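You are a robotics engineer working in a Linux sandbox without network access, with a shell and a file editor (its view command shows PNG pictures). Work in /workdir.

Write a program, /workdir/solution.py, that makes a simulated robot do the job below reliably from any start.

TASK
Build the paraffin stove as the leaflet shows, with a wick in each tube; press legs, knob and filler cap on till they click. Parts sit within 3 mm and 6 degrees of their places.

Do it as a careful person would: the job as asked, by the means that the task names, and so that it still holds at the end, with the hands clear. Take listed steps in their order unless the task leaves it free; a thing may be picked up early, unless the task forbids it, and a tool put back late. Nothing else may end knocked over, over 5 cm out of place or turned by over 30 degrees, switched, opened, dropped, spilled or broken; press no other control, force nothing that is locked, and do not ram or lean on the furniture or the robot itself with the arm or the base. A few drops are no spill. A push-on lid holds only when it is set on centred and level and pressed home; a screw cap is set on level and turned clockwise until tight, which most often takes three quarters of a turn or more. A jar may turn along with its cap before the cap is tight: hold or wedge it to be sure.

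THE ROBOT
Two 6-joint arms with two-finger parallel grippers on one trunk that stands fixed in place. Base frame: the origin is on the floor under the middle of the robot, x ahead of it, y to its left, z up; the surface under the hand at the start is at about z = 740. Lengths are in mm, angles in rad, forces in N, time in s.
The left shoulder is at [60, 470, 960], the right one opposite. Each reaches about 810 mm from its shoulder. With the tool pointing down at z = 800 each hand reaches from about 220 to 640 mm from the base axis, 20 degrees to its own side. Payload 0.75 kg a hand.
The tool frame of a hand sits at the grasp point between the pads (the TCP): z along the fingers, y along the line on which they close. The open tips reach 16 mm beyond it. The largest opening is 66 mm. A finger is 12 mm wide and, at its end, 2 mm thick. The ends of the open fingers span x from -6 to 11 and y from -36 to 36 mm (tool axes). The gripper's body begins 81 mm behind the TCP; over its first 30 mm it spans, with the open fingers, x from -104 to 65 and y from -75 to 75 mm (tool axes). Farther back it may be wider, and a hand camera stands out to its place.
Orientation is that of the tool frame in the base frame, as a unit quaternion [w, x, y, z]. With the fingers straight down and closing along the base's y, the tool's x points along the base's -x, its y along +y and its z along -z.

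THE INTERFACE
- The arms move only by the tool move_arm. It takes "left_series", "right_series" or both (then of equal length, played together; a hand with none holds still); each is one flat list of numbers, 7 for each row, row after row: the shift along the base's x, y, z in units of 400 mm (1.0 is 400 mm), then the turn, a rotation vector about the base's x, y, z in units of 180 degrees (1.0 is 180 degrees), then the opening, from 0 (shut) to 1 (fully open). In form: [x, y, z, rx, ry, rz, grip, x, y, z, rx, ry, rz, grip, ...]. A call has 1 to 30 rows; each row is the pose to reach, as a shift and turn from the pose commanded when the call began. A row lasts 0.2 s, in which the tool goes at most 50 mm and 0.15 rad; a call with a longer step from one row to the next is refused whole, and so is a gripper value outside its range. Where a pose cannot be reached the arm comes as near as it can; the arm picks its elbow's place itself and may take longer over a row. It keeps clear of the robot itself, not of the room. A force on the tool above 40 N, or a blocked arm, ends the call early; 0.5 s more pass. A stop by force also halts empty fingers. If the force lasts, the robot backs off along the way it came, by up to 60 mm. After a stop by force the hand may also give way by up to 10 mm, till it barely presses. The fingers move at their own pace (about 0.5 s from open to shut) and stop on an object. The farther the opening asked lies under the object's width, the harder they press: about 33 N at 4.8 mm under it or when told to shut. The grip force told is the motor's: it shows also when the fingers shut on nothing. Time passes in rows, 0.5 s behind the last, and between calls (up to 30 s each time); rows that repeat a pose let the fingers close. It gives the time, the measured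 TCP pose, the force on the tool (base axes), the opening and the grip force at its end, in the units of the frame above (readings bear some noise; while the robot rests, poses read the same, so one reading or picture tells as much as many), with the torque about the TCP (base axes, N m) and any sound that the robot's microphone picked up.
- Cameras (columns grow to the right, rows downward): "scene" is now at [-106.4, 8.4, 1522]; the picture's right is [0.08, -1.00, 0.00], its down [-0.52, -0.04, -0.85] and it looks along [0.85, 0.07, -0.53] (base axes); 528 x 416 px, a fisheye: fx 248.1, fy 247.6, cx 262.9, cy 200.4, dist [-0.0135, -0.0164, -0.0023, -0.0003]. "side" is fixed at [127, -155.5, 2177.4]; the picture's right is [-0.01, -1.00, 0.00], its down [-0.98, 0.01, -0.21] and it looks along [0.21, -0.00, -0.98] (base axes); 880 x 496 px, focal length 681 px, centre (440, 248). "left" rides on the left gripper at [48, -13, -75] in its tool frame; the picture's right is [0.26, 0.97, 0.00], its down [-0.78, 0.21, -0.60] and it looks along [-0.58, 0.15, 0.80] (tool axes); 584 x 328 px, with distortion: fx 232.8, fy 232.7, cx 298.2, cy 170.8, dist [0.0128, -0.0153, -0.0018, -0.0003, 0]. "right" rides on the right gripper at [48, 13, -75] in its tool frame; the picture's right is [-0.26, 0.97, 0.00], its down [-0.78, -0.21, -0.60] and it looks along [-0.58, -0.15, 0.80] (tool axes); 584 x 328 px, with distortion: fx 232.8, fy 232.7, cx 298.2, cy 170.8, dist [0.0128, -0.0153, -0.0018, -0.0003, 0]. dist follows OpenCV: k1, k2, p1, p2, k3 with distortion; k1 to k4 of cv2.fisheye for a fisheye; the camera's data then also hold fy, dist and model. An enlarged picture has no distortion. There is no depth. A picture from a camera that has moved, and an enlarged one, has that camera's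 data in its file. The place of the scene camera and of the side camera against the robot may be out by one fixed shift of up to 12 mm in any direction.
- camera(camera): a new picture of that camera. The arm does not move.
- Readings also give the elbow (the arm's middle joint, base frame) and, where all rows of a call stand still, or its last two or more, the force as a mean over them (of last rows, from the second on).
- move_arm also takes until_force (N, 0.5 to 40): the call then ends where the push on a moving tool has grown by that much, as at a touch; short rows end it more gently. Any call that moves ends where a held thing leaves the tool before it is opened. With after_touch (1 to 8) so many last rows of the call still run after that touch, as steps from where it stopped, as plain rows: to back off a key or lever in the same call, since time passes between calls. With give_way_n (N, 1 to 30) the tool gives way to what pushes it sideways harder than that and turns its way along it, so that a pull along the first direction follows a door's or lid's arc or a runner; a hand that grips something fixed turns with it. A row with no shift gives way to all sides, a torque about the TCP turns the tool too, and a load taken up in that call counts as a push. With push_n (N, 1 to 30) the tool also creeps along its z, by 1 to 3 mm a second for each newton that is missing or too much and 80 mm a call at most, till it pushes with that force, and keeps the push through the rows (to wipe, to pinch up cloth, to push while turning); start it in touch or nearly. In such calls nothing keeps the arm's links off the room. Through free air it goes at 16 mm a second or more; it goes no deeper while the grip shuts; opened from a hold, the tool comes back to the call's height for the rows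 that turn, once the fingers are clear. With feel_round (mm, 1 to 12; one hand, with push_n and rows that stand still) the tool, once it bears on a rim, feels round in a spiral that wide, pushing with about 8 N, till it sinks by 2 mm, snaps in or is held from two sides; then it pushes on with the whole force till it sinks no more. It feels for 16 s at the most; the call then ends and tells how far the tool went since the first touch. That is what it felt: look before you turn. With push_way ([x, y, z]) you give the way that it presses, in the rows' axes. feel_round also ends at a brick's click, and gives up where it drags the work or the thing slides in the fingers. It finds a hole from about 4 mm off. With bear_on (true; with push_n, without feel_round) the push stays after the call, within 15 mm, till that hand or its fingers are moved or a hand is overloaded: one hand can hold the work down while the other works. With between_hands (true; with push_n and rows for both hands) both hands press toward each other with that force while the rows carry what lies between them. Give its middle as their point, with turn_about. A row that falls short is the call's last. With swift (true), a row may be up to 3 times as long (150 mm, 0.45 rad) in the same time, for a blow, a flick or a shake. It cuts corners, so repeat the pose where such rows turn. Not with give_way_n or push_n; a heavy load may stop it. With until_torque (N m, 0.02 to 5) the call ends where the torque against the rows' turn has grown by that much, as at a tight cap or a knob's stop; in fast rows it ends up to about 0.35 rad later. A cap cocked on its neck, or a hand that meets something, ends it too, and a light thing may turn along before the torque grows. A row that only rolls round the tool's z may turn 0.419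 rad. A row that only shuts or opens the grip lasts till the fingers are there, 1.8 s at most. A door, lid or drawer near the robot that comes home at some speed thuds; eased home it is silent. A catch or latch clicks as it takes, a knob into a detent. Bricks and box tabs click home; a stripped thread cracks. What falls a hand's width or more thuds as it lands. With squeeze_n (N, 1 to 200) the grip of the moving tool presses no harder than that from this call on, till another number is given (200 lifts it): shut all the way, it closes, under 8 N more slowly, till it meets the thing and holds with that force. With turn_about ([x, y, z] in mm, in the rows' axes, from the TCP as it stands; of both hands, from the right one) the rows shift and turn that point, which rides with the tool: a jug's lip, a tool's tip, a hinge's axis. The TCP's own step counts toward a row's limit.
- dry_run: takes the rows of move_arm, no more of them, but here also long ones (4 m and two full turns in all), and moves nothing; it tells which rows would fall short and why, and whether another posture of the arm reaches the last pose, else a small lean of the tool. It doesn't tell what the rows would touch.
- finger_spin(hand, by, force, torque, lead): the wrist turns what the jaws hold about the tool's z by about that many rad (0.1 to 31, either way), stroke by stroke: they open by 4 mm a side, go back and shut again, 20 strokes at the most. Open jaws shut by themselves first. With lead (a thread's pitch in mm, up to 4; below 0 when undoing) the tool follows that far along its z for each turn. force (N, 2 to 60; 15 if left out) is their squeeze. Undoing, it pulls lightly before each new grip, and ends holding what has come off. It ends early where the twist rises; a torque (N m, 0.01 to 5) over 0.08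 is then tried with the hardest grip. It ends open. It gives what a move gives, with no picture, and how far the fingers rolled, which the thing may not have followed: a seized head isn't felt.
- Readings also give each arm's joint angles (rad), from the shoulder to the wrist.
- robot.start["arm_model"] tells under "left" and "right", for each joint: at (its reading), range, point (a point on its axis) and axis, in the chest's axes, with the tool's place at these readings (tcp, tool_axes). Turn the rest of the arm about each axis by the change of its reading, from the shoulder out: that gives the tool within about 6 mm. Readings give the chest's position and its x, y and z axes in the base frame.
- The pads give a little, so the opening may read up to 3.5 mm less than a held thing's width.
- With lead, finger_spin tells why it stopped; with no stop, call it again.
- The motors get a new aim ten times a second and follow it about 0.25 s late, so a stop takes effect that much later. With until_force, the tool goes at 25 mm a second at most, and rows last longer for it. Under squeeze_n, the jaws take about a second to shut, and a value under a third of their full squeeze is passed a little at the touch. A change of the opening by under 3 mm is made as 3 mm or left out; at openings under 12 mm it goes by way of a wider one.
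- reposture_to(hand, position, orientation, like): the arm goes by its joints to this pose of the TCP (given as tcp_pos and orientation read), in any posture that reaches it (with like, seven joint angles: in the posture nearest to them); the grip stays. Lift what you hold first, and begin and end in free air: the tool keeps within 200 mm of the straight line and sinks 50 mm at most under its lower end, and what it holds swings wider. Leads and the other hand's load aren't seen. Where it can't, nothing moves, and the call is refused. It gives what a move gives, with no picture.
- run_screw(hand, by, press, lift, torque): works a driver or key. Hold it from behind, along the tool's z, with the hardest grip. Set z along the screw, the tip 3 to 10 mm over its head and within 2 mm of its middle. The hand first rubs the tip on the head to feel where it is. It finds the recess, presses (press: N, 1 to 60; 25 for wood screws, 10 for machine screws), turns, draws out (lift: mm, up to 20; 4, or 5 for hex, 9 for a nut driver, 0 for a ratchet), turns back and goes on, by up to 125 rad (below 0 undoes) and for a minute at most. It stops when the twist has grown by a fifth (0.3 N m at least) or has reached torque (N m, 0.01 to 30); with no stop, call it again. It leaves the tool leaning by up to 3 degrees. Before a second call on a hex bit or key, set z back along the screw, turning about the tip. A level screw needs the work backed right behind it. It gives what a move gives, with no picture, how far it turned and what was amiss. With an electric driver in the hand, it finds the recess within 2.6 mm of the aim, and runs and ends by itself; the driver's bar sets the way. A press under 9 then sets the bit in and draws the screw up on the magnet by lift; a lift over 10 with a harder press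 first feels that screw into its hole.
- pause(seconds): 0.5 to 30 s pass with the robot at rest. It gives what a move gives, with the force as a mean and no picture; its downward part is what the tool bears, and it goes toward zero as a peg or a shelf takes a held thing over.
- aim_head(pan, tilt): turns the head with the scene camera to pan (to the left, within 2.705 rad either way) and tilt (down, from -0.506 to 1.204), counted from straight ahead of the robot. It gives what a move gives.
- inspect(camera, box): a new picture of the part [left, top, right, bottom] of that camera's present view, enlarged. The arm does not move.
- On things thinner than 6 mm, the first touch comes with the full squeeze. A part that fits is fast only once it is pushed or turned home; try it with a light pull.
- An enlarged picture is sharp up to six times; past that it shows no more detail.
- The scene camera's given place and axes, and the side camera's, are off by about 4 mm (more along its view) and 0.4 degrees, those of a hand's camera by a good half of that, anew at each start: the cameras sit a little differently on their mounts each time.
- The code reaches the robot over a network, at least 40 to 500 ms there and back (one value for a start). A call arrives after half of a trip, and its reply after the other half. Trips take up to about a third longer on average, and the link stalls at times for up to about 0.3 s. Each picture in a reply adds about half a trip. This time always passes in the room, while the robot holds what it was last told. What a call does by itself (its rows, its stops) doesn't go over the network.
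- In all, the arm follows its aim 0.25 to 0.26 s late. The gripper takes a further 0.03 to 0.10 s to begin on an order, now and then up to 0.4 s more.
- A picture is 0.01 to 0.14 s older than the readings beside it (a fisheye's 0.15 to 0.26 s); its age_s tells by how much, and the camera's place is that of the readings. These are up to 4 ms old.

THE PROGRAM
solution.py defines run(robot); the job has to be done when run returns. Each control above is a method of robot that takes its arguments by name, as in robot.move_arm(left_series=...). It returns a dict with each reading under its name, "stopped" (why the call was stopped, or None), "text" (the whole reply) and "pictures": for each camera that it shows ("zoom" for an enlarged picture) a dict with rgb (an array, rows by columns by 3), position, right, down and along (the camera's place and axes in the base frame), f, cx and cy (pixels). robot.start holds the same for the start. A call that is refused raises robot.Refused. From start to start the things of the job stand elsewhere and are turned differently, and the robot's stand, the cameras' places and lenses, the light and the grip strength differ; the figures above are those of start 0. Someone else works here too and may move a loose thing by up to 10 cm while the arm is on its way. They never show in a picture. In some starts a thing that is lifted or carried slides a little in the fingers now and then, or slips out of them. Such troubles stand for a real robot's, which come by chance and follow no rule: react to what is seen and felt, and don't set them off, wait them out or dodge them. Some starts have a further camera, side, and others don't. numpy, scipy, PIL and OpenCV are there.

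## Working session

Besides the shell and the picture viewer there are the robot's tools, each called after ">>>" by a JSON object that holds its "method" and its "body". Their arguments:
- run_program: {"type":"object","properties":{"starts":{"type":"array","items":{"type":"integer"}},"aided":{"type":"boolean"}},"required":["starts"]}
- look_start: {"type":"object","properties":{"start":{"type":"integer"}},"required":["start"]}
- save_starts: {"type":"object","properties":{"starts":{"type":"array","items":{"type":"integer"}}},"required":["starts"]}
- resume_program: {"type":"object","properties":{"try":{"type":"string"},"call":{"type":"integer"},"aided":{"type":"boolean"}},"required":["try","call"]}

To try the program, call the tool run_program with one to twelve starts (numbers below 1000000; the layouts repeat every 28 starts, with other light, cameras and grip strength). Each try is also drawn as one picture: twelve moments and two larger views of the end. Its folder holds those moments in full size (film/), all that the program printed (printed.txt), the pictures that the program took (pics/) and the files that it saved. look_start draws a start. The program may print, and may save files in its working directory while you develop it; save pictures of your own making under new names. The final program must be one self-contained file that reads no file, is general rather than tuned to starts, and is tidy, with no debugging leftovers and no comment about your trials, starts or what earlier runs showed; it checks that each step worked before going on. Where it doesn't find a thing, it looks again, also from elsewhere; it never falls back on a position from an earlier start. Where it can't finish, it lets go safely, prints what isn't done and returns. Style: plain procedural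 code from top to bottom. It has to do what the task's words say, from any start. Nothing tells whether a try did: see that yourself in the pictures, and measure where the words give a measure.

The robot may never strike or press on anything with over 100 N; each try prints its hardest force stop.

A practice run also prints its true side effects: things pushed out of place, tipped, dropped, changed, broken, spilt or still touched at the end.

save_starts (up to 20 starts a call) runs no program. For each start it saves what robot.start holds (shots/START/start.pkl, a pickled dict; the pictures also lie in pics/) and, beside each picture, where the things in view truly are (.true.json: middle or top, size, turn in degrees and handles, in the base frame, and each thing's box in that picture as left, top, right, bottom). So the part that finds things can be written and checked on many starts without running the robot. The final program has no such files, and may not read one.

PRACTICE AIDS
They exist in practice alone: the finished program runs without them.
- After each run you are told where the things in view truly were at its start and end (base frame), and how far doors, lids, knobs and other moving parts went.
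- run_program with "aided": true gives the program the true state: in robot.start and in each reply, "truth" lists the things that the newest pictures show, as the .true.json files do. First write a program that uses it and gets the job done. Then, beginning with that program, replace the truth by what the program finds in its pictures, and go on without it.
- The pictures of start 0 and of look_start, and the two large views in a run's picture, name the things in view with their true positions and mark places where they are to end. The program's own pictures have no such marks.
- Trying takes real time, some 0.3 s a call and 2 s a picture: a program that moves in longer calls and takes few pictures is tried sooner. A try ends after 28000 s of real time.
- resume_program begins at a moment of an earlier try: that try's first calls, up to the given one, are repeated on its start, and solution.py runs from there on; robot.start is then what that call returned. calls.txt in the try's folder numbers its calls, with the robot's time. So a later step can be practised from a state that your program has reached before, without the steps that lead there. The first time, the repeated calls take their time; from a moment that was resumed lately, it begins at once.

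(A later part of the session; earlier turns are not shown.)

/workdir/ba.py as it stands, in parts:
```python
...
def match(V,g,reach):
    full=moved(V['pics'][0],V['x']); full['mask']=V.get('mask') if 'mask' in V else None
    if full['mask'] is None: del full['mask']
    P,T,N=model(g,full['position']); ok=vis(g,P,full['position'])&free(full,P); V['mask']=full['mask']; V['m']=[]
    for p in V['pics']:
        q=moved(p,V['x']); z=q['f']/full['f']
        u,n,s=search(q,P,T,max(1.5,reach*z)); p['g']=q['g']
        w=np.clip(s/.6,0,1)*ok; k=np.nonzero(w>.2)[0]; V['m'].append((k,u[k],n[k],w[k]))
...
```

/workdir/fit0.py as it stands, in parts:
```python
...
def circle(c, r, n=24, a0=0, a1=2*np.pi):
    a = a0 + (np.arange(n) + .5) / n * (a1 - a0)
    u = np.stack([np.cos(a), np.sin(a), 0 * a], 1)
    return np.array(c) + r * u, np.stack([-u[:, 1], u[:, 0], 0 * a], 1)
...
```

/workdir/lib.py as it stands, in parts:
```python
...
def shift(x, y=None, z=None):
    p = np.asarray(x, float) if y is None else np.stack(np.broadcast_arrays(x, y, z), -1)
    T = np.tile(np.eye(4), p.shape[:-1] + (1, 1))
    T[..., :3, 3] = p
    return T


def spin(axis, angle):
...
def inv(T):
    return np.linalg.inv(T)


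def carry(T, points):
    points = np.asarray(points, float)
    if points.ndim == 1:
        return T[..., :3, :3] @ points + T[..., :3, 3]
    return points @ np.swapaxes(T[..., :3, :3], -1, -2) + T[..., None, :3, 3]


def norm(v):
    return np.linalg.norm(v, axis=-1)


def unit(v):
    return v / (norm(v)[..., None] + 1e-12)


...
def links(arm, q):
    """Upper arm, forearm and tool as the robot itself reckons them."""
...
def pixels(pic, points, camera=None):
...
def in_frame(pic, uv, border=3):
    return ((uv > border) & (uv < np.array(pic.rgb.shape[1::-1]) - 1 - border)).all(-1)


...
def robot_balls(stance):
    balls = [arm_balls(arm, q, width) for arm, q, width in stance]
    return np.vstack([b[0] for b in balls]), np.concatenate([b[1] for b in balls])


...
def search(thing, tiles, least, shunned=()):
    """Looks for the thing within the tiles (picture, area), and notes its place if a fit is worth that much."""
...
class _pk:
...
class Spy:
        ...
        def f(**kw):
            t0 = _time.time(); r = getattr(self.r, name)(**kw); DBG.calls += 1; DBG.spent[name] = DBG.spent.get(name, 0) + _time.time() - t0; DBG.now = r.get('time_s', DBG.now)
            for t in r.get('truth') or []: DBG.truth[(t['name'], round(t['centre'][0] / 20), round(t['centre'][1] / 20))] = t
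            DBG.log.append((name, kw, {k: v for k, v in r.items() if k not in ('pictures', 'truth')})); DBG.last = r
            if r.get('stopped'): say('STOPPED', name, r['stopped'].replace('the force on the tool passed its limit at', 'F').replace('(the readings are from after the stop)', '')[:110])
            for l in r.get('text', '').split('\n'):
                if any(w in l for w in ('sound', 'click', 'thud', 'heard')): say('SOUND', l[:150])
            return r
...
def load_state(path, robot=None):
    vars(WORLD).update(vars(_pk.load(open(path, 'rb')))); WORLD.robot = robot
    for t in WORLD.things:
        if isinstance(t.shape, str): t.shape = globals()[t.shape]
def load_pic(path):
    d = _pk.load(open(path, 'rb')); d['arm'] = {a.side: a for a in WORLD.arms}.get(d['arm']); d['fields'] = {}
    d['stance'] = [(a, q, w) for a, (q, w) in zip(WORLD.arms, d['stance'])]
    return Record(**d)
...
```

```bash
cd /workdir && cat t11.py; sed -n '/DONE leg 17/,/search pot/p' runs/027_start0/printed.txt | cut -c1-200; python3 - <<'EOF'
import sys; sys.path.insert(0,'/workdir')
from lib import *
from lib import _pk
log,fits,truth=_pk.load(open('runs/027_start0/log.pkl','rb'))
for i in range(632,660):
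    n,kw,r=log[i]
    print(i+1,n,[k for k in kw][:1],kw.get('hand',kw.get('camera','')),'t',r.get('time_s'),'L',r['left_tcp_pos'],r['left_grip_width'],r['left_wrist_force'],'R',r['right_tcp_pos'],r['right_grip_width'],r['right_wrist_force'],r.get('stopped'))
print(log[653][2]['text'][:600])
EOF
```

```text
import sys; from lib import *; import lib
log,fits,truth=lib._pk.load(open(sys.argv[1]+'/log.pkl','rb'))
side=sys.argv[2]; a=int(sys.argv[3]); b=int(sys.argv[4])
for i,(n,kw,r) in enumerate(log):
    if a<=i+1<=b:
        s=kw.get(side+'_series'); 
        print(i+1,n,r.get('time_s'),'rows',len(s)//7 if s else '', 'grip',round(s[-1],2) if s else '', r.get(side+'_tcp_pos'),r.get(side+'_grip_width'),r.get(side+'_grip_force'),r.get(side+'_wrist_force'),r.get('stopped'))
if len(sys.argv)>5: print(log[int(sys.argv[5])-1][2]['text'])
[626] === DONE leg 17 time 947.8 real 1670.44
[626] state s17_626
[630]   fit293 STAND [630] sc 0.70 n 169 [-2.56  0.27  0.43] [ 0.33  0.16 -0.  ]
[632]   fit294 STAND [630, 632] sc 0.67 n 315 [-0.19 -0.04 -0.14] [-0.02 -0.08  0.01]
[636] pick_up pot stand left -0.2 t0d h-1 width 44.2 [8.1, -8.3, -3.2]
[637]   fit295 STOVE [637] sc 0.77 n 986 [ 0.6  -0.13  0.  ] [-0.    0.01  0.13]
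[645]   fit296 STAND [645] sc 0.58 n 291 [ 1.76  1.64 -0.14] [0.27 0.37 0.17]
[647]   fit297 STAND [645, 647] sc 0.60 n 526 [-0.31  0.14 -0.16] [ 0.03  0.09 -0.01]
[652] pick_up pot stand right -8.7 t40u h3 width 45.1 [-2.1, -3.2, -7.0]
[653]   fit298 STOVE [653] sc 0.74 n 681 [-0.73 -0.02  0.  ] [-0.    0.   -0.15]
[654] STOPPED reposture_to stopped (right hand): F 40 N ; the commanded pose is now the measured one
trying again: the right arm was held up
[655]   fit299 STOVE [655] sc 0.71 n 648 [-0.08  0.24  0.  ] [-0.  0.  0.]
trying again: the pot stand has slipped out of the fingers
[665]   fit300 BOARD [660, 661, 662, 663, 664, 665] sc 0.88 n 297 [ 0.52 -0.15 -0.02] [-0.    0.01 -0.13]
[665]   fit301 STAND [662] sc 0.72 n 423 [-2.33  0.61 14.4 ] [-1.41 11.32 -9.28]
[665]   fit302 STAND [664] sc 0.44 n 26 [ 2.27  2.9  -1.31] [-3.6   0.63 -1.2 ]
[665]   fit303 STAND [661] sc 0.28 n 154 [ 1.6   1.13 -0.06] [-1.93 -0.36 -1.83]
[665]   fit304 STAND [661] sc 0.20 n 110 [ 6.18 -3.72  6.59] [ 2.27 -1.42  0.73]
[665]   fit305 STAND [662] sc 0.19 n 342 [-3.21  0.54  2.78] [-0.17 -3.12  1.18]
[665] search pot stand [383.  72. 790.] [0.2  0.01 0.98]
633 move_arm ['left_series']  t 957.9 L [441.7, 118.1, 768.2] 57.0 [-7.5, 7.4, -0.2] R [423.2, -292.7, 1015.3] 19.5 [0.5, 0.1, -0.2] None
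634 move_arm ['left_series']  t 959.2 L [442.4, 116.4, 768.8] 57.0 [3.0, -3.2, -2.3] R [423.2, -292.7, 1015.3] 19.5 [0.6, 2.1, -0.7] None
635 move_arm ['left_series']  t 960.9 L [442.9, 116.3, 768.9] 44.2 [-3.7, 4.3, -0.5] R [423.2, -292.6, 1015.3] 19.5 [0.2, -0.5, 0.0] None
636 move_arm ['left_series']  t 962.9 L [444.8, 114.8, 820.6] 44.2 [8.1, -8.3, -3.2] R [423.1, -292.7, 1015.4] 19.5 [-1.2, -0.8, -0.7] NoneTraceback (most recent call last):
  File "<stdin>", line 7, in <module>
KeyError: 'left_tcp_pos'
```

```bash
cd /workdir && cat fv.py; ls runs/027_start0/pics | tail -30; tail -5 runs/027_start0/calls.txt
```

```text
# fv.py rundir ncols scale fitnumbers... : overlays of logged fits
import sys,pickle; from lib import *; import lib
d=sys.argv[1]; nc=int(sys.argv[2]); sc=float(sys.argv[3])
log,fits,truth=lib._pk.load(open(d+'/log.pkl','rb')); ims=[]
for n in map(int,sys.argv[4:]):
    f=[f for f in fits if f['n']==n][0]
    for pid,uv in zip(f['pics'],f['uv']):
        p=Record(**lib._pk.load(open(f'{d}/p{pid}.pic','rb')))
        im=overlay(p,[(uv,(0,255,0) if f['shape']!='TANK' else (0,0,255))],sc)
        cv2.putText(im,f"{n} {f['shape']} p{pid} {p.arm} {f['score']:.2f}",(5,15),0,0.5,(0,255,255),1); ims.append(im)
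H=min(i.shape[0] for i in ims); W=max(i.shape[1] for i in ims)
ims=[i[(i.shape[0]-H)//2:][:H] for i in ims]
ims=[cv2.copyMakeBorder(i,0,H-i.shape[0],0,W-i.shape[1],0) for i in ims]
while len(ims)%nc: ims.append(ims[0]*0)
cv2.imwrite('pics/a.png',np.vstack([np.hstack(ims[i:i+nc]) for i in range(0,len(ims),nc)]))
716_zoom.json
716_zoom.png
717_zoom.json
717_zoom.png
718_zoom.json
718_zoom.png
719_zoom.json
719_zoom.png
720_zoom.json
720_zoom.png
724_zoom.json
724_zoom.png
730_zoom.json
730_zoom.png
732_zoom.json
732_zoom.png
736_zoom.json
736_zoom.png
737_zoom.json
737_zoom.png
741_zoom.json
741_zoom.png
742_zoom.json
742_zoom.png
746_zoom.json
746_zoom.png
753_zoom.json
753_zoom.png
754_zoom.json
754_zoom.png
697 1052.1 s inspect
698 1052.6 s inspect
699 1054.7 s reposture_to
700 1056.3 s reposture_to
701 1058.5 s reposture_to
```

```bash
cd /workdir && cat > t11.py <<'EOF'
import sys; from lib import *; import lib
log,fits,truth=lib._pk.load(open(sys.argv[1]+'/log.pkl','rb'))
a=int(sys.argv[3]); b=int(sys.argv[4])
for i,(n,kw,r) in enumerate(log):
    if a<=i+1<=b and 'left_tcp_pos' in r:
        who=kw.get('hand') or [k for k in kw][0][:1]
        print(i+1,n[:4],who[:1],r.get('time_s'),*[(s[0],r.get(s+'_tcp_pos'),r.get(s+'_grip_width'),r.get(s+'_wrist_force')) for s in ('left','right') if sys.argv[2] in (s,'both')],(r.get('stopped') or '')[:80])
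if len(sys.argv)>5: print(log[int(sys.argv[5])-1][2]['text'][:500])
EOF
python3 t11.py runs/027_start0 both 637 660 654; python3 fv.py runs/027_start0 2 1 297 298 299 301; ls runs/027_start0/film; cat runs/027_start0/film/*.json 2>/dev/null | head -c 600
```

```text
638 repo r 965.8 ('l', [444.8, 115.1, 820.5], 44.2, [7.0, -6.6, -3.4]) ('r', [364.6, -439.7, 1131.8], 19.5, [0.5, -0.9, -7.2]) 
639 repo l 967.0 ('l', [429.6, 118.6, 915.9], 44.2, [-1.4, 1.8, -10.4]) ('r', [364.5, -439.8, 1132.4], 19.5, [1.2, 0.2, -7.0]) 
640 repo l 968.5 ('l', [319.6, 116.5, 1062.7], 43.8, [1.1, -0.3, -9.0]) ('r', [364.7, -439.6, 1133.2], 19.5, [1.7, -1.3, -5.4]) 
641 move l 969.7 ('l', [320.2, 116.6, 1063.4], 43.8, [0.6, 0.4, -3.7]) ('r', [364.7, -439.6, 1133.7], 19.5, [2.2, -1.2, -4.9]) 
642 repo r 971.6 ('l', [320.0, 116.4, 1063.8], 43.8, [-2.4, 3.8, -7.1]) ('r', [407.4, -270.1, 1135.3], 19.5, [-7.2, -5.2, -4.7]) 
643 repo r 973.5 ('l', [319.9, 116.3, 1064.3], 43.8, [-2.5, 2.6, -6.5]) ('r', [338.9, -58.5, 1113.8], 19.5, [-6.1, -10.2, -5.6]) 
644 move r 975.2 ('l', [319.9, 116.3, 1064.6], 43.8, [-0.4, 2.3, -5.6]) ('r', [338.9, -58.9, 1113.6], 57.6, [-2.0, -4.6, -4.9]) 
646 move r 977.2 ('l', [320.2, 116.0, 1064.9], 43.8, [-0.3, 2.3, -5.0]) ('r', [361.1, -36.3, 1079.7], 57.6, [0.5, -0.8, -2.3]) 
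648 move r 979.5 ('l', [320.2, 116.0, 1065.2], 43.8, [-1.0, -0.1, -4.8]) ('r', [374.0, -27.3, 1061.5], 57.6, [-4.4, -8.3, -7.1]) 
649 move r 981.2 ('l', [320.1, 115.6, 1065.4], 43.8, [-0.6, 0.8, -5.3]) ('r', [373.1, -26.7, 1061.7], 45.1, [0.6, 4.3, 0.5]) 
650 move l 982.9 ('l', [320.2, 115.5, 1065.7], 55.0, [1.4, -2.3, 1.0]) ('r', [373.5, -27.1, 1061.5], 45.1, [0.6, 1.7, 0.1]) 
651 move l 985.1 ('l', [318.9, 115.5, 1121.6], 55.0, [-0.6, 0.4, -0.7]) ('r', [373.5, -27.4, 1061.2], 45.1, [1.6, 2.1, 0.4]) 
652 move r 987.4 ('l', [319.0, 115.4, 1121.8], 55.0, [-0.7, 0.4, -0.1]) ('r', [371.6, -27.1, 1114.1], 45.1, [-2.1, -3.2, -7.0]) 
654 repo r 991.5 ('l', [323.7, 106.3, 1116.0], 55.0, [5.3, -5.3, 1.6]) ('r', [359.4, -49.3, 1092.5], 45.1, [-7.7, -11.8, -7.1]) stopped (right hand): the force on the tool passed its limit at 40 N (the readin
656 repo r 993.2 ('l', [324.3, 107.9, 1115.8], 55.0, [3.2, -3.5, 2.2]) ('r', [456.0, -247.0, 1036.7], 0.0, [9.3, 9.0, 0.9]) 
657 repo l 994.6 ('l', [393.4, 279.3, 1142.5], 55.0, [9.8, -6.0, 8.1]) ('r', [456.1, -249.4, 1036.1], 0.0, [7.8, 8.2, 1.2]) 
658 repo l 996.1 ('l', [367.1, 438.6, 1131.2], 55.0, [8.0, -0.9, 7.3]) ('r', [456.0, -249.7, 1036.1], 0.0, [7.7, 7.6, 1.4]) 
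659 repo r 998.2 ('l', [366.6, 439.1, 1130.5], 55.0, [6.0, -1.9, 5.7]) ('r', [365.5, -439.8, 1132.9], 0.0, [7.7, 1.7, 5.4]) 
time_s: 991.5
left_tcp_pos: [323.7, 106.3, 1116.0]
left_orientation: [0.042, -0.048, 0.998, -0.008]
left_wrist_force: [5.3, -5.3, 1.6]
left_ft_torque: [-0.23, -0.14, -0.01]
left_grip_width: 55.0
left_grip_force: 0.4
left_joint angles: [0.972, 0.321, 0.0, 0.949, -0.066, 1.815, 1.049]
left_elbow: [144.9, 344.9, 1225.9]
right_tcp_pos: [359.4, -49.3, 1092.5]
right_orientation: [-0.061, 0.932, 0.176, 0.31]
right_wrist_force: [-7.7, -11.8, -7.1]
right_ft_torque: [-0.44, 0.01, 0.01]
right_grip_width: 4
00_0s.png
01_56s.png
02_90s.png
03_127s.png
04_180s.png
05_253s.png
06_356s.png
07_489s.png
08_669s.png
09_785s.png
10_917s.png
11_1059s.png
```

View /workdir/pics/a.png

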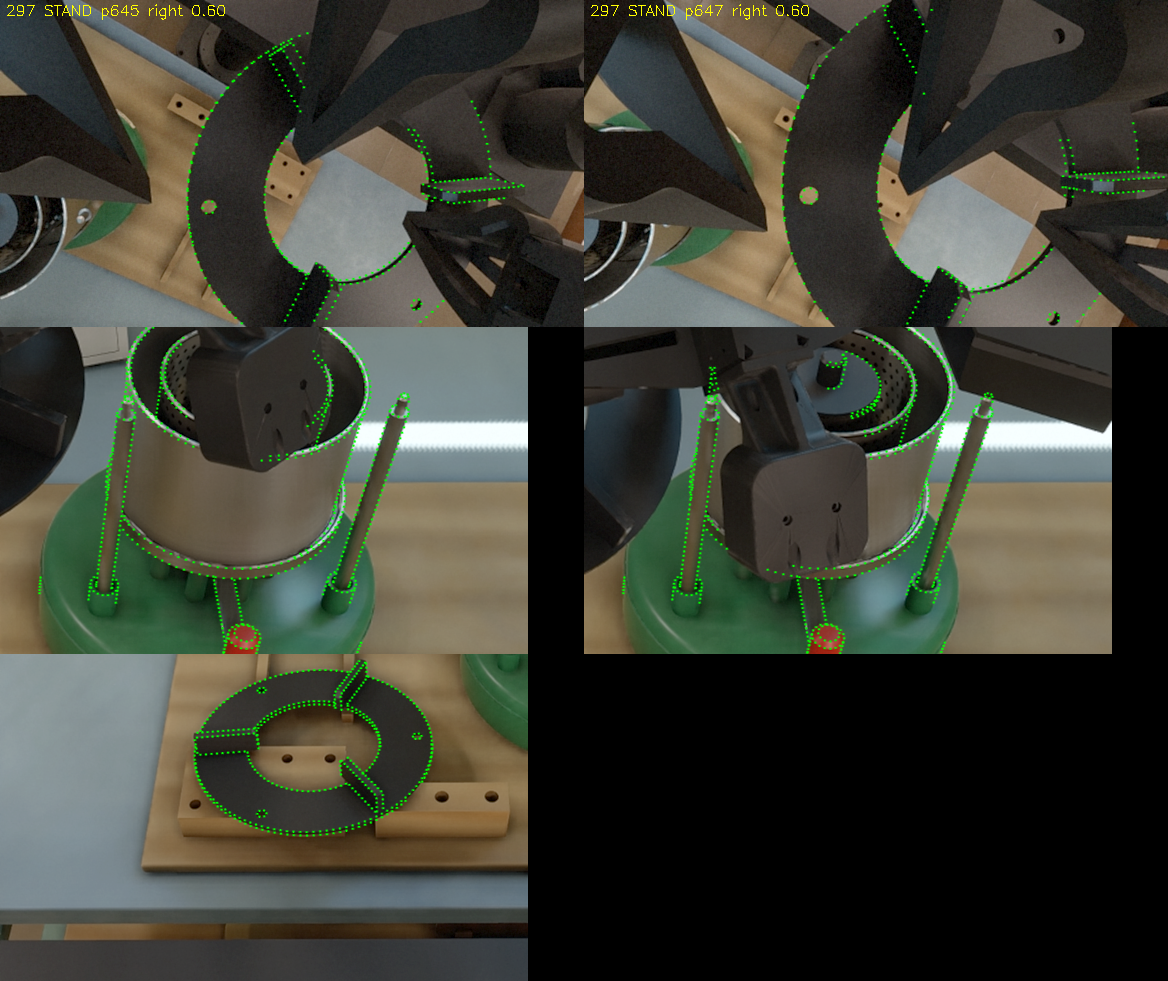

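```bash
cd /workdir && sed -n '/DONE leg 15/,/DONE leg 16/p' runs/027_start0/printed.txt | cut -c1-150; python3 t11.py runs/027_start0 right 552 576 | cut -c1-120
```

```text
[535] === DONE leg 15 time 808.4 real 1416.87
[535] state s15_535
[539]   fit265 LEG [539] sc 0.55 n 58 [-2.47 -0.13 -0.16] [-0.02 -0.28 -0.  ]
[541]   fit266 LEG [539, 541] sc 0.54 n 112 [ 0.1  -0.01 -0.24] [0.18 0.31 0.  ]
[544] pick_up leg right 0.5 t60d h161 width 8.3 [0.6, 5.0, -1.9]
[545]   fit267 STOVE [545] sc 0.79 n 785 [ 0.84 -0.43 -0.  ] [-0.    0.01  0.12]
[548]   fit268 STOVE [548] sc 0.76 n 392 [-1.89  0.43  1.22] [-0.28  0.11  0.13]
[552]   fit269 STOVE [552] sc 0.61 n 242 [-0.88  0.14 -0.32] [0.11 0.18 0.18]
[552]   fit270 LEG [548, 552] sc 0.59 n 75 [ 2.62 -2.89  0.01] [-1.25  0.26 -0.1 ]
[552]   fit271 LEG [548, 552] sc 0.56 n 55 [ -0.58 -17.92  -0.72] [-13.87   2.85  -2.71]
[552] measure [ 2.14 -4.16 32.13] [0.22 1.11]
[562] enter False [ 2.97  1.87 21.36] [-0.44 -0.29] [-5.6, -14.5, -2.6]
[564]   fit272 STOVE [564] sc 0.76 n 399 [-1.81  0.45  1.18] [-0.31  0.1   0.12]
[565]   fit273 STOVE [565] sc 0.55 n 243 [-0.59  0.27  0.04] [0.12 0.18 0.17]
[565]   fit274 LEG [564, 565] sc 0.72 n 76 [-2.25  0.12 -0.12] [-0.34  1.81  0.15]
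[565] measure [-4.85  0.63 32.31] [1.75 0.26]
[575] enter False [ 4.36  1.05 20.87] [-0.53  0.09] [1.0, -0.4, 1.3]
trying again: the leg does not go home
[577]   fit275 STOVE [577] sc 0.74 n 407 [-0.36  0.34  0.  ] [-0.    0.    0.41]
[580]   fit276 STOVE [580] sc 0.78 n 395 [-1.69  0.06  1.37] [-0.28  0.07 -0.22]
[581]   fit277 STOVE [581] sc 0.59 n 243 [-0.23  0.08  0.04] [ 0.12  0.17 -0.24]
[581]   fit278 LEG [580, 581] sc 0.74 n 70 [-1.6   3.81 -0.07] [2.6  0.82 0.07]
[585]   fit279 STOVE [585] sc 0.70 n 273 [-0.11 -1.37 -0.77] [ 0.12  0.18 -0.19]
[585]   fit280 LEG [580, 581, 585] sc 0.68 n 132 [-1.32  5.01 -0.06] [3.67 0.57 0.01]
[585] measure [-1.77 11.04 33.05] [ 0.3  -3.82]
[587]   fit281 STOVE [587] sc 0.77 n 426 [-1.54 -0.01  1.24] [-0.28  0.11 -0.24]
[588]   fit282 STOVE [588] sc 0.71 n 271 [-0.08 -1.38 -0.66] [ 0.08  0.18 -0.17]
[588]   fit283 LEG [587, 588] sc 0.51 n 67 [-0.32  0.65 -0.01] [ 0.5   0.16 -0.01]
[588]   fit284 LEG [587, 588] sc 0.51 n 67 [-0.38  0.79 -0.02] [ 0.63  0.22 -0.02]
[593]   fit285 STOVE [593] sc 0.72 n 205 [-0.2  -0.12  0.32] [-0.06  0.01 -0.19]
[593]   fit286 LEG [587, 588, 593] sc 0.65 n 124 [ 0.08 -0.24 -0.02] [ 0.32  0.1  -0.06]
[593] measure [ 0.35 -0.32 31.91] [ 0.07 -0.25]
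[595] enter True [ 0.38 -0.04 14.13] [0. 0.] [0.1, -1.0, -1.1]
[597] SOUND heard: snap
[598] press True [ 0.66 -0.54 -1.1 ] [-0.23  0.17]
[600] === DONE leg 16 time 905.5 real 1614.32
553 move r 836.6 ('r', [439.9, -99.0, 1008.8], 8.3, [0.6, -2.6, -1.8]) 
554 move r 838.7 ('r', [440.0, -99.0, 1004.1], 8.3, [-4.1, -9.6, -0.4]) 
555 move r 840.4 ('r', [440.4, -98.9, 1004.1], 8.6, [-5.6, -14.3, -1.8]) 
556 move r 842.1 ('r', [439.5, -98.8, 1004.0], 8.6, [-4.4, -9.1, -0.3]) 
557 move r 843.9 ('r', [441.4, -100.6, 1003.6], 8.6, [4.1, 8.4, 4.4]) 
558 move r 845.6 ('r', [442.4, -100.1, 1003.8], 8.6, [1.6, 1.7, 2.3]) 
559 move r 847.5 ('r', [439.7, -100.0, 1003.9], 8.6, [-3.0, -8.2, 0.7]) 
560 move r 849.1 ('r', [441.1, -101.6, 1003.6], 8.6, [1.9, 4.0, 3.7]) 
561 move r 850.8 ('r', [444.3, -100.7, 1003.7], 8.6, [2.6, 7.0, 3.8]) 
562 move r 852.7 ('r', [441.3, -98.0, 1003.9], 8.6, [-5.6, -14.5, -2.6]) 
563 move r 854.0 ('r', [439.6, -98.1, 1014.8], 8.6, [-0.7, -2.1, -3.0]) 
566 move r 856.4 ('r', [440.1, -99.4, 1009.8], 8.6, [3.1, 7.1, -0.7]) 
567 move r 858.5 ('r', [439.6, -99.2, 1003.6], 8.6, [-3.2, -6.4, 1.9]) 
568 move r 860.2 ('r', [439.9, -99.4, 1003.6], 8.6, [1.9, 6.0, 2.9]) 
569 move r 861.9 ('r', [439.6, -99.1, 1003.5], 8.6, [1.9, 2.0, 3.3]) 
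570 move r 863.6 ('r', [441.9, -102.2, 1003.3], 8.6, [2.2, 2.5, 1.7]) 
571 move r 865.3 ('r', [443.4, -101.3, 1003.4], 8.6, [2.6, 4.3, 3.3]) 
572 move r 867.2 ('r', [439.8, -100.7, 1003.5], 8.6, [4.8, 7.6, 5.3]) 
573 move r 868.9 ('r', [440.0, -103.5, 1003.4], 8.6, [-3.2, -6.1, 0.0]) 
574 move r 870.6 ('r', [444.1, -99.6, 1003.4], 8.6, [1.4, 3.8, 3.3]) 
575 move r 872.3 ('r', [442.3, -98.3, 1003.4], 8.6, [1.0, -0.4, 1.3]) 
576 move r 873.7 ('r', [439.2, -98.8, 1015.0], 8.6, [3.5, 8.1, 0.8]) 
```

```bash
cd /workdir && python3 fv.py runs/027_start0 2 1 270 274 280
```

```text
(no output)
```

View /workdir/pics/a.png

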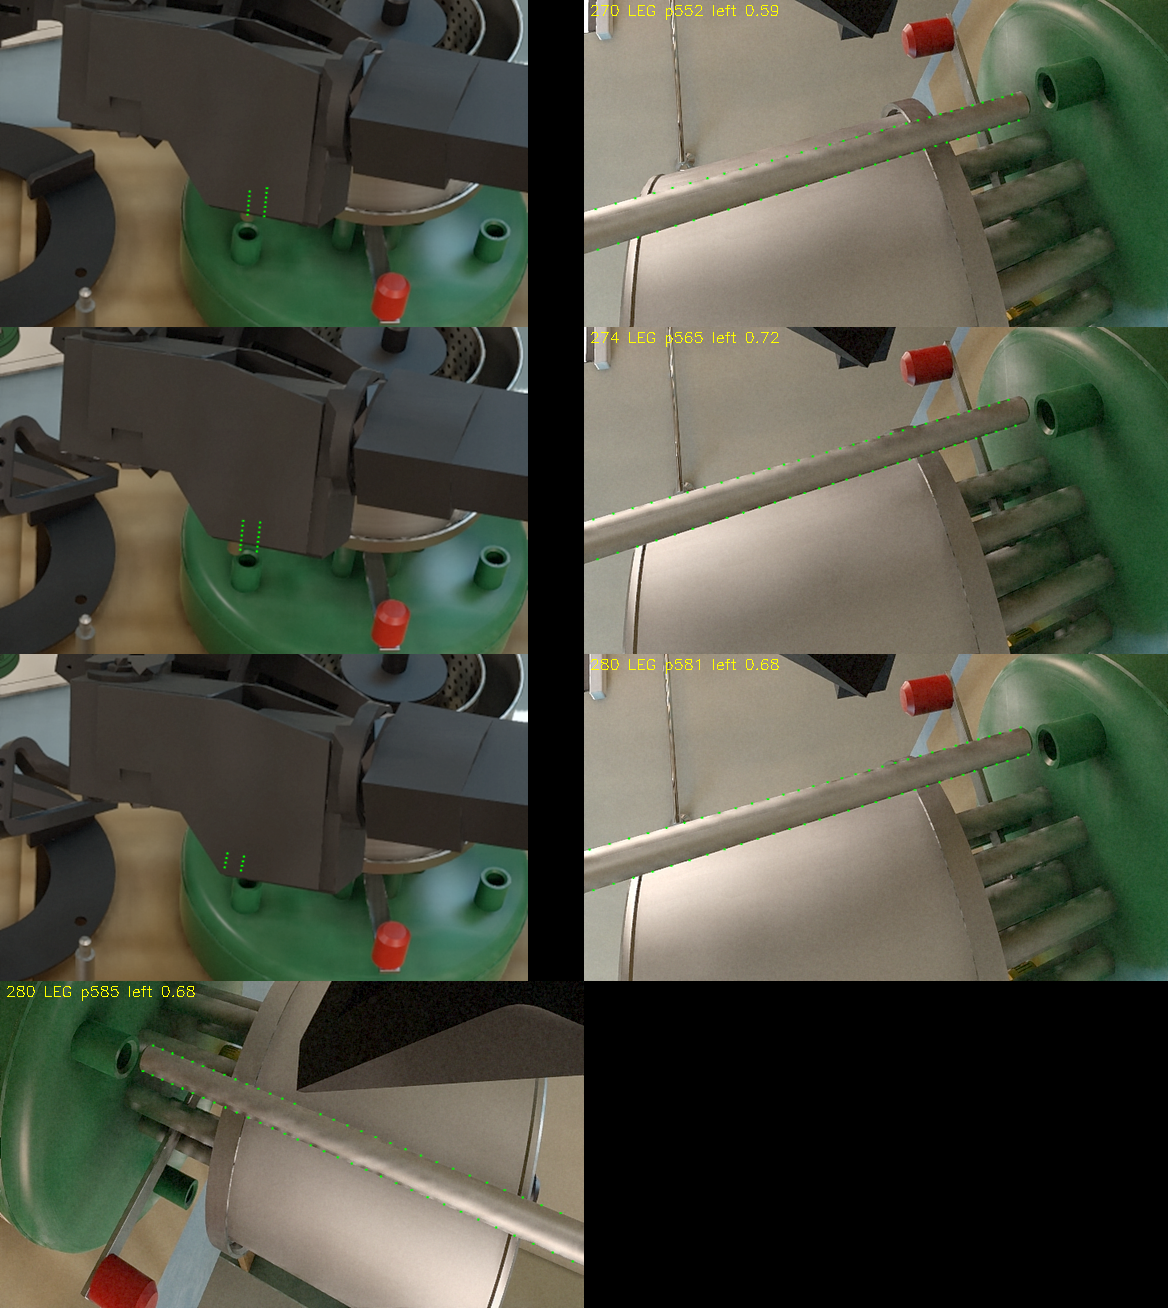

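```bash
cd /workdir && cat > t38.py <<'EOF'
# t38.py rundir state pic... : robot balls over pictures
import sys,glob; from lib import *
d=sys.argv[1]; load_state(glob.glob(f'{d}/{sys.argv[2]}_*.state')[0]); ims=[]
for pid in sys.argv[3:]:
    p=load_pic(f'{d}/p{pid}.pic'); cam=p.camera
    im=(255*(p.rgb[:,:,::-1]/255.)**0.6).astype(np.uint8).copy()
    c,r=robot_balls(p.stance); loc=carry(inv(cam),c); ok=loc[:,2]>60
    for u,rad,z in zip(pixels(p,c[ok],cam),r[ok],norm(loc[ok])):
        if np.abs(u).max()<3000 and rad>4: cv2.circle(im,tuple(u.round().astype(int)),int(rad*p.f[0]/z),(0,255,0),1,cv2.LINE_AA)
    ims.append(im)
H=max(i.shape[0] for i in ims); ims=[cv2.copyMakeBorder(i,0,H-i.shape[0],0,0,0) for i in ims]
cv2.imwrite('pics/a.png',np.hstack(ims))
EOF
python3 t38.py runs/027_start0 s15 548 577
```

```text
(no output)
```

View /workdir/pics/a.png

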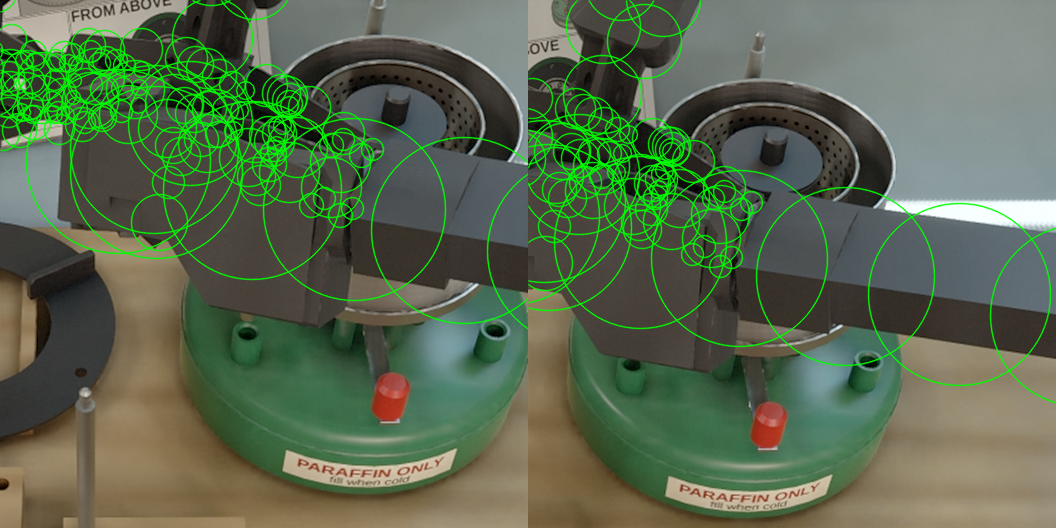

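```bash
cd /workdir && cat > t39.py <<'EOF'
import sys,glob; from lib import *
d=sys.argv[1]; load_state(glob.glob(f'{d}/s15_*.state')[0]); out=[]
for f in glob.glob(d+'/p*.pic'):
    p=load_pic(f)
    for a,q,w in p.stance:
        if a is p.arm: continue
        fore=a.base@links(a,q+a.offset)[1]@shift(0,0,300)@spin(2,q[3]+a.offset[3])
        pts=carry(fore,[[0,0,-110],[0,0,30],[60,0,-40],[-60,0,-40],[0,60,-40],[0,-60,-40]])
        if (carry(inv(p.camera),pts)[:,2]>60).all():
            uv=pixels(p,pts,p.camera); n=in_frame(p,uv).sum(); v=unit(carry(inv(fore),p.camera[:3,3]))
            if n>=5: out.append((f,a,fore,v,norm(uv[0]-uv[1])))
print(len(out))
chosen=[]
for o in sorted(out,key=lambda o:-o[4]):
    if all(norm(o[3]-c[3])>0.45 or o[1] is not c[1] for c in chosen): chosen.append(o)
ims=[]
for f,a,fore,v,_ in chosen[:6]:
    p=load_pic(f); im=(255*(p.rgb[:,:,::-1]/255.)**0.55).astype(np.uint8).copy(); print(f,a.side,v)
    for z in (-100,-75,-50,-25,0):
      for ax,col in ((0,(0,0,255)),(1,(0,255,0))):
        for s in range(-60,61,10):
            P=np.array([0,0,z],float); P[ax]=s
            u=pixels(p,carry(fore,P),p.camera); cv2.circle(im,tuple(u.round().astype(int)),3 if s==60 else 1,col,-1)
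    ims.append(cv2.copyMakeBorder(im,0,528-im.shape[0],0,584-im.shape[1],0))
while len(ims)%3: ims.append(ims[0]*0)
cv2.imwrite('pics/a.png',np.vstack([np.hstack(ims[i:i+3]) for i in range(0,len(ims),3)]))
EOF
python3 t39.py runs/027_start0
```

```text
11
runs/027_start0/p514.pic right [-0.94  0.19 -0.27]
runs/027_start0/p587.pic right [-0.86 -0.25 -0.45]
```

View /workdir/pics/a.png

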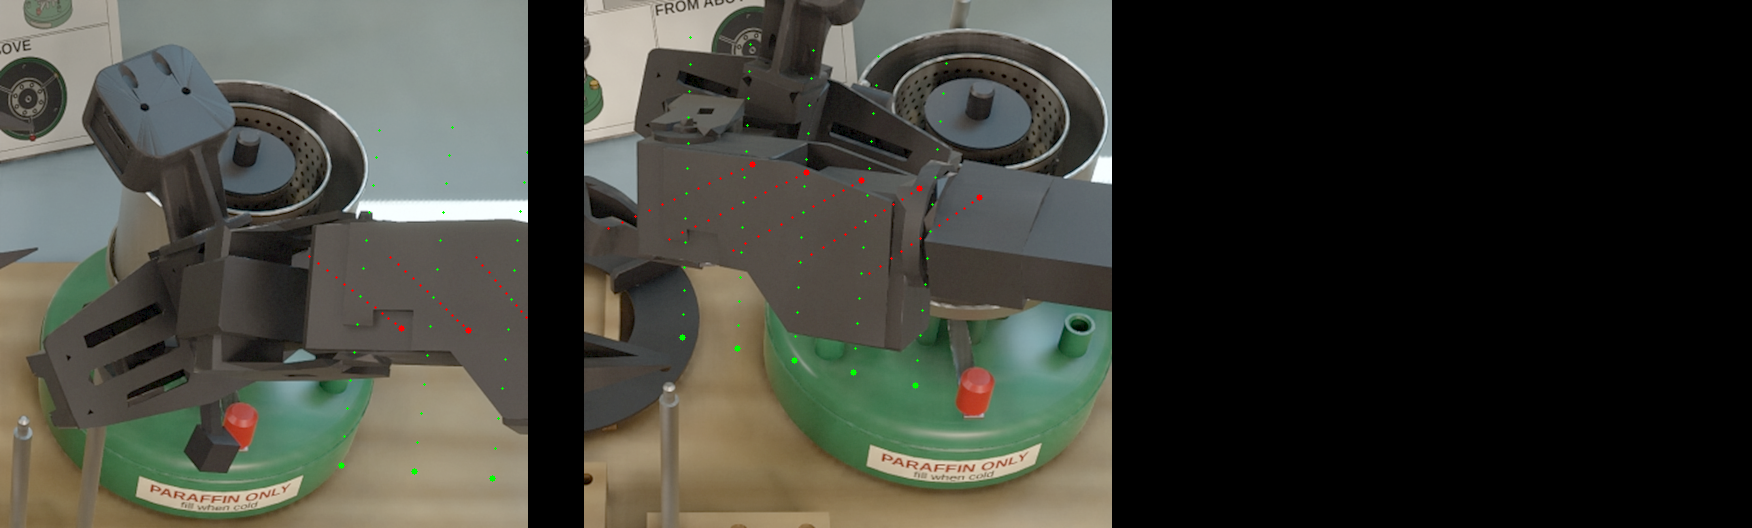

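```bash
cd /workdir && cat > lq.sh <<'EOF'
#!/bin/bash
# only the unusual lines of a run
cd /workdir; for d in "$@"; do echo "== $d"; python3 - $d <<'PY'
import sys,re
L=[l.rstrip() for l in open(sys.argv[1]+'/printed.txt')]
L=[l for l in L if not re.match(r'\[\d+\] +(fit|state)',l)]
block=[]; out=[]; first=True
for l in L:
    block.append(l[:130])
    if '=== DONE' in l:
        if first:
            first=False; block=[b for b in block if not (re.match(r'\[1\d\] search',b) and 'not found' not in b)]
        n=lambda w: sum(w in b for b in block)
        name=l.split('DONE ')[1].split(' time')[0]
        odd=n('trying')+n('STOPPED')+n('False')+n('set_down')+n('search')+n('thud')+(n('pick_up')!=1)+(n('measure')>(2 if 'outer' in l or 'shield' in l else 1))
        m=[b for b in block if 'pick_up' in b]
        if odd: print(' '.join(out)); out=[]; print('\n'.join(block))
        else: out.append(name.split()[0][:4]+':'+re.search(r'(left|right) (\S+)',m[0]).group(0).replace('left ','L').replace('right ','R'))
        block=[]
print(' '.join(out)); print('\n'.join(block))
PY
done
EOF
chmod +x lq.sh; ./lq.sh runs/027_start20
```

```text
== runs/027_start20

[117] pick_up filler cap right -13.2 t20u h14 width 27.4 [-1.2, -5.9, -3.2]
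[125] set_down filler cap [ 492.5  -171.17  751.47] [0. 0. 1.]
[134] pick_up filler cap right -5.0 t50d h11 width 27.4 [0.0, 0.1, -2.4]
[143] measure [-0.28 -1.13 19.92] [-0.41  0.24]
[145] enter True [ 0.02 -0.74  2.61] [0.15 0.05] [9.2, 3.2, -2.0]
[147] SOUND heard: snap
[148] press True [ 0.07 -0.07 -0.11] [-0.41  0.07]
[150] === DONE filler cap 1 time 267.7 real 397.59

[167] pick_up knob left -12.5 t105u h13 width 17.6 [12.3, -7.9, 0.2]
[177] set_down knob [458.78 116.48 760.97] [-0.99  0.15  0.  ]
[188] pick_up knob left -10.2 t90d h12 width 26.9 [9.3, -6.2, -0.5]
[195] set_down knob [469.76 116.58 760.97] [ 0.79  0.61 -0.  ]
trying again: the knob lies otherwise than it seemed
[210] pick_up knob left 0.4 t65u h14 width 17.4 [11.3, -6.5, -0.3]
[219] set_down knob [458.35  99.64 760.97] [ 0.24  0.97 -0.  ]
[230] pick_up knob left -1.9 t65d h14 width 17.6 [-5.3, 2.8, -2.2]
[241] measure [ 0.42  0.42 23.08] [1.13 0.06]
[246] enter True [-0.42  0.25  4.27] [0.09 0.04] [5.2, -15.8, -2.9]
[248] SOUND heard: snap
[249] press True [-0.09 -0.33  0.07] [-0.33 -0.15]
[251] === DONE knob 2 time 436.3 real 692.13
wick:L-3.7 wick:L-2.3
[316] pick_up wick left -3.4 t60d h73 width 6.4 [2.1, -0.1, -4.5]
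trying again: the left arm was held up
[326] measure [ 2.69 -2.51 76.22] [-0.79 -0.43]
[332] enter True [-0.42  1.31 56.96] [ 0.08 -0.4 ] [-6.1, 4.9, -3.3]
[337] seated True wick [-0.23 -0.41  0.03] [ 0.01 -0.01]
[337] === DONE wick 5 time 576.9 real 940.54
wick:L-1.2 wick:L-2.2 wick:L-1.0 wick:L-1.6 wick:L-1.1 inne:R-0.2 oute:R-4.8 wind:R-3.7 flam:R-0.5 leg:R-7.7 leg:L-0.0 leg:R0.4
[680] pick_up pot stand left -1.0 t0u h-1 width 45.1 [0.9, 0.1, -5.2]
[697] pick_up pot stand right -11.5 t50d h-1 width 45.6 [-7.2, -8.0, -9.3]
[705] measure [ 1.2  -1.84 22.06] [-13.73  -0.72]
[709] measure [ 1.46  1.19 23.61] [-2.42 -0.45]
[713] enter True [-0.16 -0.67  1.68] [-0.01  0.06] [-0.4, -0.9, -4.7]
[718] seated True pot stand [-1.08 -1.06 -1.31] [ 0.12 -0.65]
[718] === DONE pot stand 18 time 1156.2 real 1801.48

the stove is built
[722] real time 1805.38 {'reposture_to': 522, 'aim_head': 1, 'camera': 1, 'inspect': 173, 'move_arm': 937} fits 35.36
```

```bash
cd /workdir && python3 t11.py runs/027_start20 left 315 322 318 | cut -c1-200; sed -n '/DONE filler/,/DONE knob/p' runs/027_start20/printed.txt | grep -v STOVE | cut -c1-120 | awk 'NR<8 || !/fit/ || /sc 0.[6-9]/' | head -50
```

```text
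315 move l 545.5 ('l', [361.9, 283.4, 827.6], 6.4, [-0.3, 0.3, -0.5]) 
316 move l 548.0 ('l', [361.9, 282.5, 886.1], 6.4, [2.1, -0.1, -4.5]) 
318 repo l 551.1 ('l', [385.9, 315.7, 937.6], 6.4, [-1.6, -2.1, -7.4]) 
319 repo l 552.8 ('l', [395.2, 306.2, 1026.6], 6.4, [0.2, -0.7, -3.6]) 
320 repo l 554.4 ('l', [464.8, 200.8, 1084.5], 6.4, [-8.9, 6.0, 0.9]) 
322 repo l 556.5 ('l', [521.9, 49.5, 1090.3], 6.4, [-9.8, 7.2, -0.4]) 
time_s: 551.1
left_tcp_pos: [385.9, 315.7, 937.6]
left_orientation: [0.453, 0.098, 0.886, -0.024]
left_wrist_force: [-1.6, -2.1, -7.4]
left_ft_torque: [0.15, -0.19, 0.18]
left_grip_width: 6.4
left_grip_force: 27.7
left_joint angles: [0.654, -0.208, 0.0, 2.555, 1.367, -0.4, -1.101]
left_elbow: [57.1, 472.0, 1265.9]
right_tcp_pos: [549.2, -135.8, 933.1]
right_orientation: [0.114, -0.253, 0.816, 0.507]
right_wrist_force: [-0.6, -0.3, -0.2]
right_ft_torque: [-0.03, -0.01, -0.04]
right_grip_width: 66
[150] === DONE filler cap 1 time 267.7 real 397.59
[150] state s1_150
[156]   fit85 KNOB [156] sc 0.80 n 116 [ 3.42  1.55 -0.29] [-1.1  -0.78 -3.89]
[156]   fit86 KNOB [156] sc 0.57 n 126 [ 3.2   1.46 -1.05] [-0.6  -0.33 -4.07]
[156]   fit87 KNOB [156] sc 0.26 n 74 [ 0.97  4.98 -4.41] [-10.     1.48   0.  ]
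[156]   fit88 KNOB [156] sc 0.23 n 71 [3.42 6.46 3.44] [-10.54   6.09  -0.  ]
[156]   fit89 KNOB [156] sc 0.18 n 118 [ 5.02  4.69 -2.4 ] [ 0.   -4.29  2.82]
[156]   fit98 KNOB [156] sc 0.72 n 116 [ 2.28  0.73 -4.35] [ 0.62 -0.04 41.29]
[156]   fit99 KNOB [156] sc 0.80 n 116 [ 3.41  1.55 -0.31] [ 0.69  0.07 31.61]
[156]   fit100 KNOB [156] sc 0.80 n 116 [ 3.42  1.55 -0.3 ] [ 0.66  0.18 22.08]
[156]   fit101 KNOB [156] sc 0.80 n 116 [ 3.42  1.55 -0.31] [ 0.62  0.28 12.52]
[156]   fit102 KNOB [156] sc 0.80 n 116 [ 3.42  1.55 -0.28] [0.56 0.38 2.99]
[156]   fit103 KNOB [156] sc 0.80 n 116 [ 3.42  1.55 -0.28] [ 0.48  0.46 -6.56]
[156]   fit104 KNOB [156] sc 0.65 n 126 [ 4.01  0.51 -0.79] [ -3.82  -5.11 -14.03]
[156]   fit105 KNOB [156] sc 0.65 n 126 [ 4.02  0.52 -0.78] [ -2.98  -5.8  -23.49]
[156]   fit118 KNOB [156] sc 0.71 n 126 [ 4.51 -1.42 -3.06] [ 0.36  0.03 31.47]
[156]   fit119 KNOB [156] sc 0.76 n 126 [ 5.21 -0.88 -0.44] [ 0.53  0.14 22.07]
[156]   fit122 KNOB [156] sc 0.76 n 126 [ 5.22 -0.88 -0.4 ] [ 0.39  0.37 -6.55]
[156]   fit123 KNOB [156] sc 0.76 n 126 [ 5.22 -0.88 -0.4 ] [  0.31   0.42 -16.09]
[156]   fit124 KNOB [156] sc 0.76 n 126 [ 5.22 -0.88 -0.43] [  0.23   0.45 -25.65]
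[160]   fit127 KNOB [160] sc 0.77 n 112 [-0.47  0.83 -0.23] [ 2.13  1.62 -0.24]
[162]   fit128 KNOB [160, 162] sc 0.75 n 216 [ 0.06  0.06 -0.02] [-0.07 -0.04 -0.11]
[167] pick_up knob left -12.5 t105u h13 width 17.6 [12.3, -7.9, 0.2]
[177] set_down knob [458.78 116.48 760.97] [-0.99  0.15  0.  ]
[181]   fit130 KNOB [181] sc 0.76 n 115 [ 1.78 -1.82 -0.68] [0.32 2.15 2.89]
[183]   fit131 KNOB [181, 183] sc 0.78 n 209 [ 0.08 -0.01  0.83] [-0.03 -0.32  0.04]
[188] pick_up knob left -10.2 t90d h12 width 26.9 [9.3, -6.2, -0.5]
[195] set_down knob [469.76 116.58 760.97] [ 0.79  0.61 -0.  ]
[199]   fit133 KNOB [199] sc 0.82 n 122 [ 1.02 -2.88  0.42] [ 0.39 -0.5  24.82]
trying again: the knob lies otherwise than it seemed
[204]   fit134 KNOB [204] sc 0.82 n 122 [-0.55 -0.17 -0.3 ] [-0.2   0.1   0.12]
[207]   fit135 KNOB [204, 207] sc 0.82 n 252 [0.07 0.24 0.11] [ 0.08 -0.04  0.02]
[210] pick_up knob left 0.4 t65u h14 width 17.4 [11.3, -6.5, -0.3]
[219] set_down knob [458.35  99.64 760.97] [ 0.24  0.97 -0.  ]
[223]   fit137 KNOB [223] sc 0.77 n 106 [-0.34 -0.8  -0.17] [ 0.45 -0.11 -0.27]
[225]   fit138 KNOB [223, 225] sc 0.79 n 209 [-0.06  0.06  0.16] [ 0.01 -0.   -0.15]
[230] pick_up knob left -1.9 t65d h14 width 17.6 [-5.3, 2.8, -2.2]
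[241]   fit142 KNOB [237, 241] sc 0.82 n 84 [ 0.07 -0.51 -0.65] [ 0.22  0.95 -0.01]
[241] measure [ 0.42  0.42 23.08] [1.13 0.06]
[246] enter True [-0.42  0.25  4.27] [0.09 0.04] [5.2, -15.8, -2.9]
[248] SOUND heard: snap
[249] press True [-0.09 -0.33  0.07] [-0.33 -0.15]
[251] === DONE knob 2 time 436.3 real 692.13
```

```bash
cd /workdir && cat > t40.py <<'EOF'
import sys; from lib import *; import lib
for d in sys.argv[1:]:
    log,fits,truth=lib._pk.load(open(d+'/log.pkl','rb'))
    prev=None
    for i,(n,kw,r) in enumerate(log):
        if n=='reposture_to':
            s=kw['hand']; e=np.array(r[s+'_joint angles'])-kw['like']
            if np.abs(e).max()>0.07: print(d,i+1,s,'from',np.array(prev[s+'_joint angles']),'like',np.array(kw['like']),'got',np.array(r[s+'_joint angles']),r.get('stopped'),r['text'].split('\n')[-1][:100])
        if 'left_joint angles' in r: prev=r
EOF
python3 t40.py runs/027_start20 runs/027_start0 runs/025_start0 runs/025_start20
```

```text
runs/027_start20 82 right from [ 0.83  0.09  0.    2.25  0.44 -0.56 -2.94] like [ 0.96  0.14  0.    2.13 -0.72 -0.01 -2.39] got [ 0.96  0.14  0.    2.14 -0.61 -0.02 -2.5 ] None head pan, tilt: [0.0, 0.899]
runs/027_start20 320 left from [ 0.55 -0.42  0.    2.44  2.03 -0.2  -1.87] like [ 0.6  -0.13  0.    2.05  1.67 -0.01 -1.57] got [ 0.6  -0.13  0.    2.07  1.8  -0.03 -1.7 ] None head pan, tilt: [0.0, 0.899]
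runs/027_start20 376 left from [ 0.41  0.01  0.    2.12 -1.21 -0.15 -2.33] like [ 0.48 -0.1   0.    1.94 -1.29  0.08 -2.22] got [ 0.47 -0.06  0.    1.96 -1.21  0.08 -2.3 ] None head pan, tilt: [0.0, 0.899]
runs/027_start20 423 left from [ 0.36  0.29  0.    1.52  0.75  0.63 -1.09] like [ 0.33  0.2   0.    2.04 -0.05 -0.05 -0.36] got [ 0.34  0.24  0.    2.04  0.07 -0.04 -0.47] None head pan, tilt: [0.0, 0.899]
runs/027_start0 39 left from [ 0.73  0.52  0.    1.51 -1.93 -0.77  2.89] like [ 0.93  0.59  0.    1.15 -1.12  0.04  2.82] got [ 0.93  0.6   0.    1.17 -1.2   0.03  2.9 ] None head pan, tilt: [0.002, 0.901]
runs/027_start0 654 right from [ 1.03  0.23  0.    1.23 -0.21  1.06 -2.81] like [ 0.84  0.21  0.    1.31 -0.67  1.39 -1.9 ] got [ 1.11  0.21  0.    1.32 -0.45  1.14 -2.31] stopped (right hand): the force on the tool passed its limit at 40 N (the readings are from after the stop); the commanded pose is now the measured one stopped (right hand): the force on the tool passed its limit at 40 N (the readings are from after th
runs/025_start20 69 right from [ 0.59  0.23  0.    1.57  0.28  0.89 -0.8 ] like [ 0.45  0.29  0.    1.4  -0.71 -0.04 -1.31] got [ 0.46  0.29  0.    1.41 -0.63 -0.02 -1.39] None head pan, tilt: [0.0, 0.901]
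```

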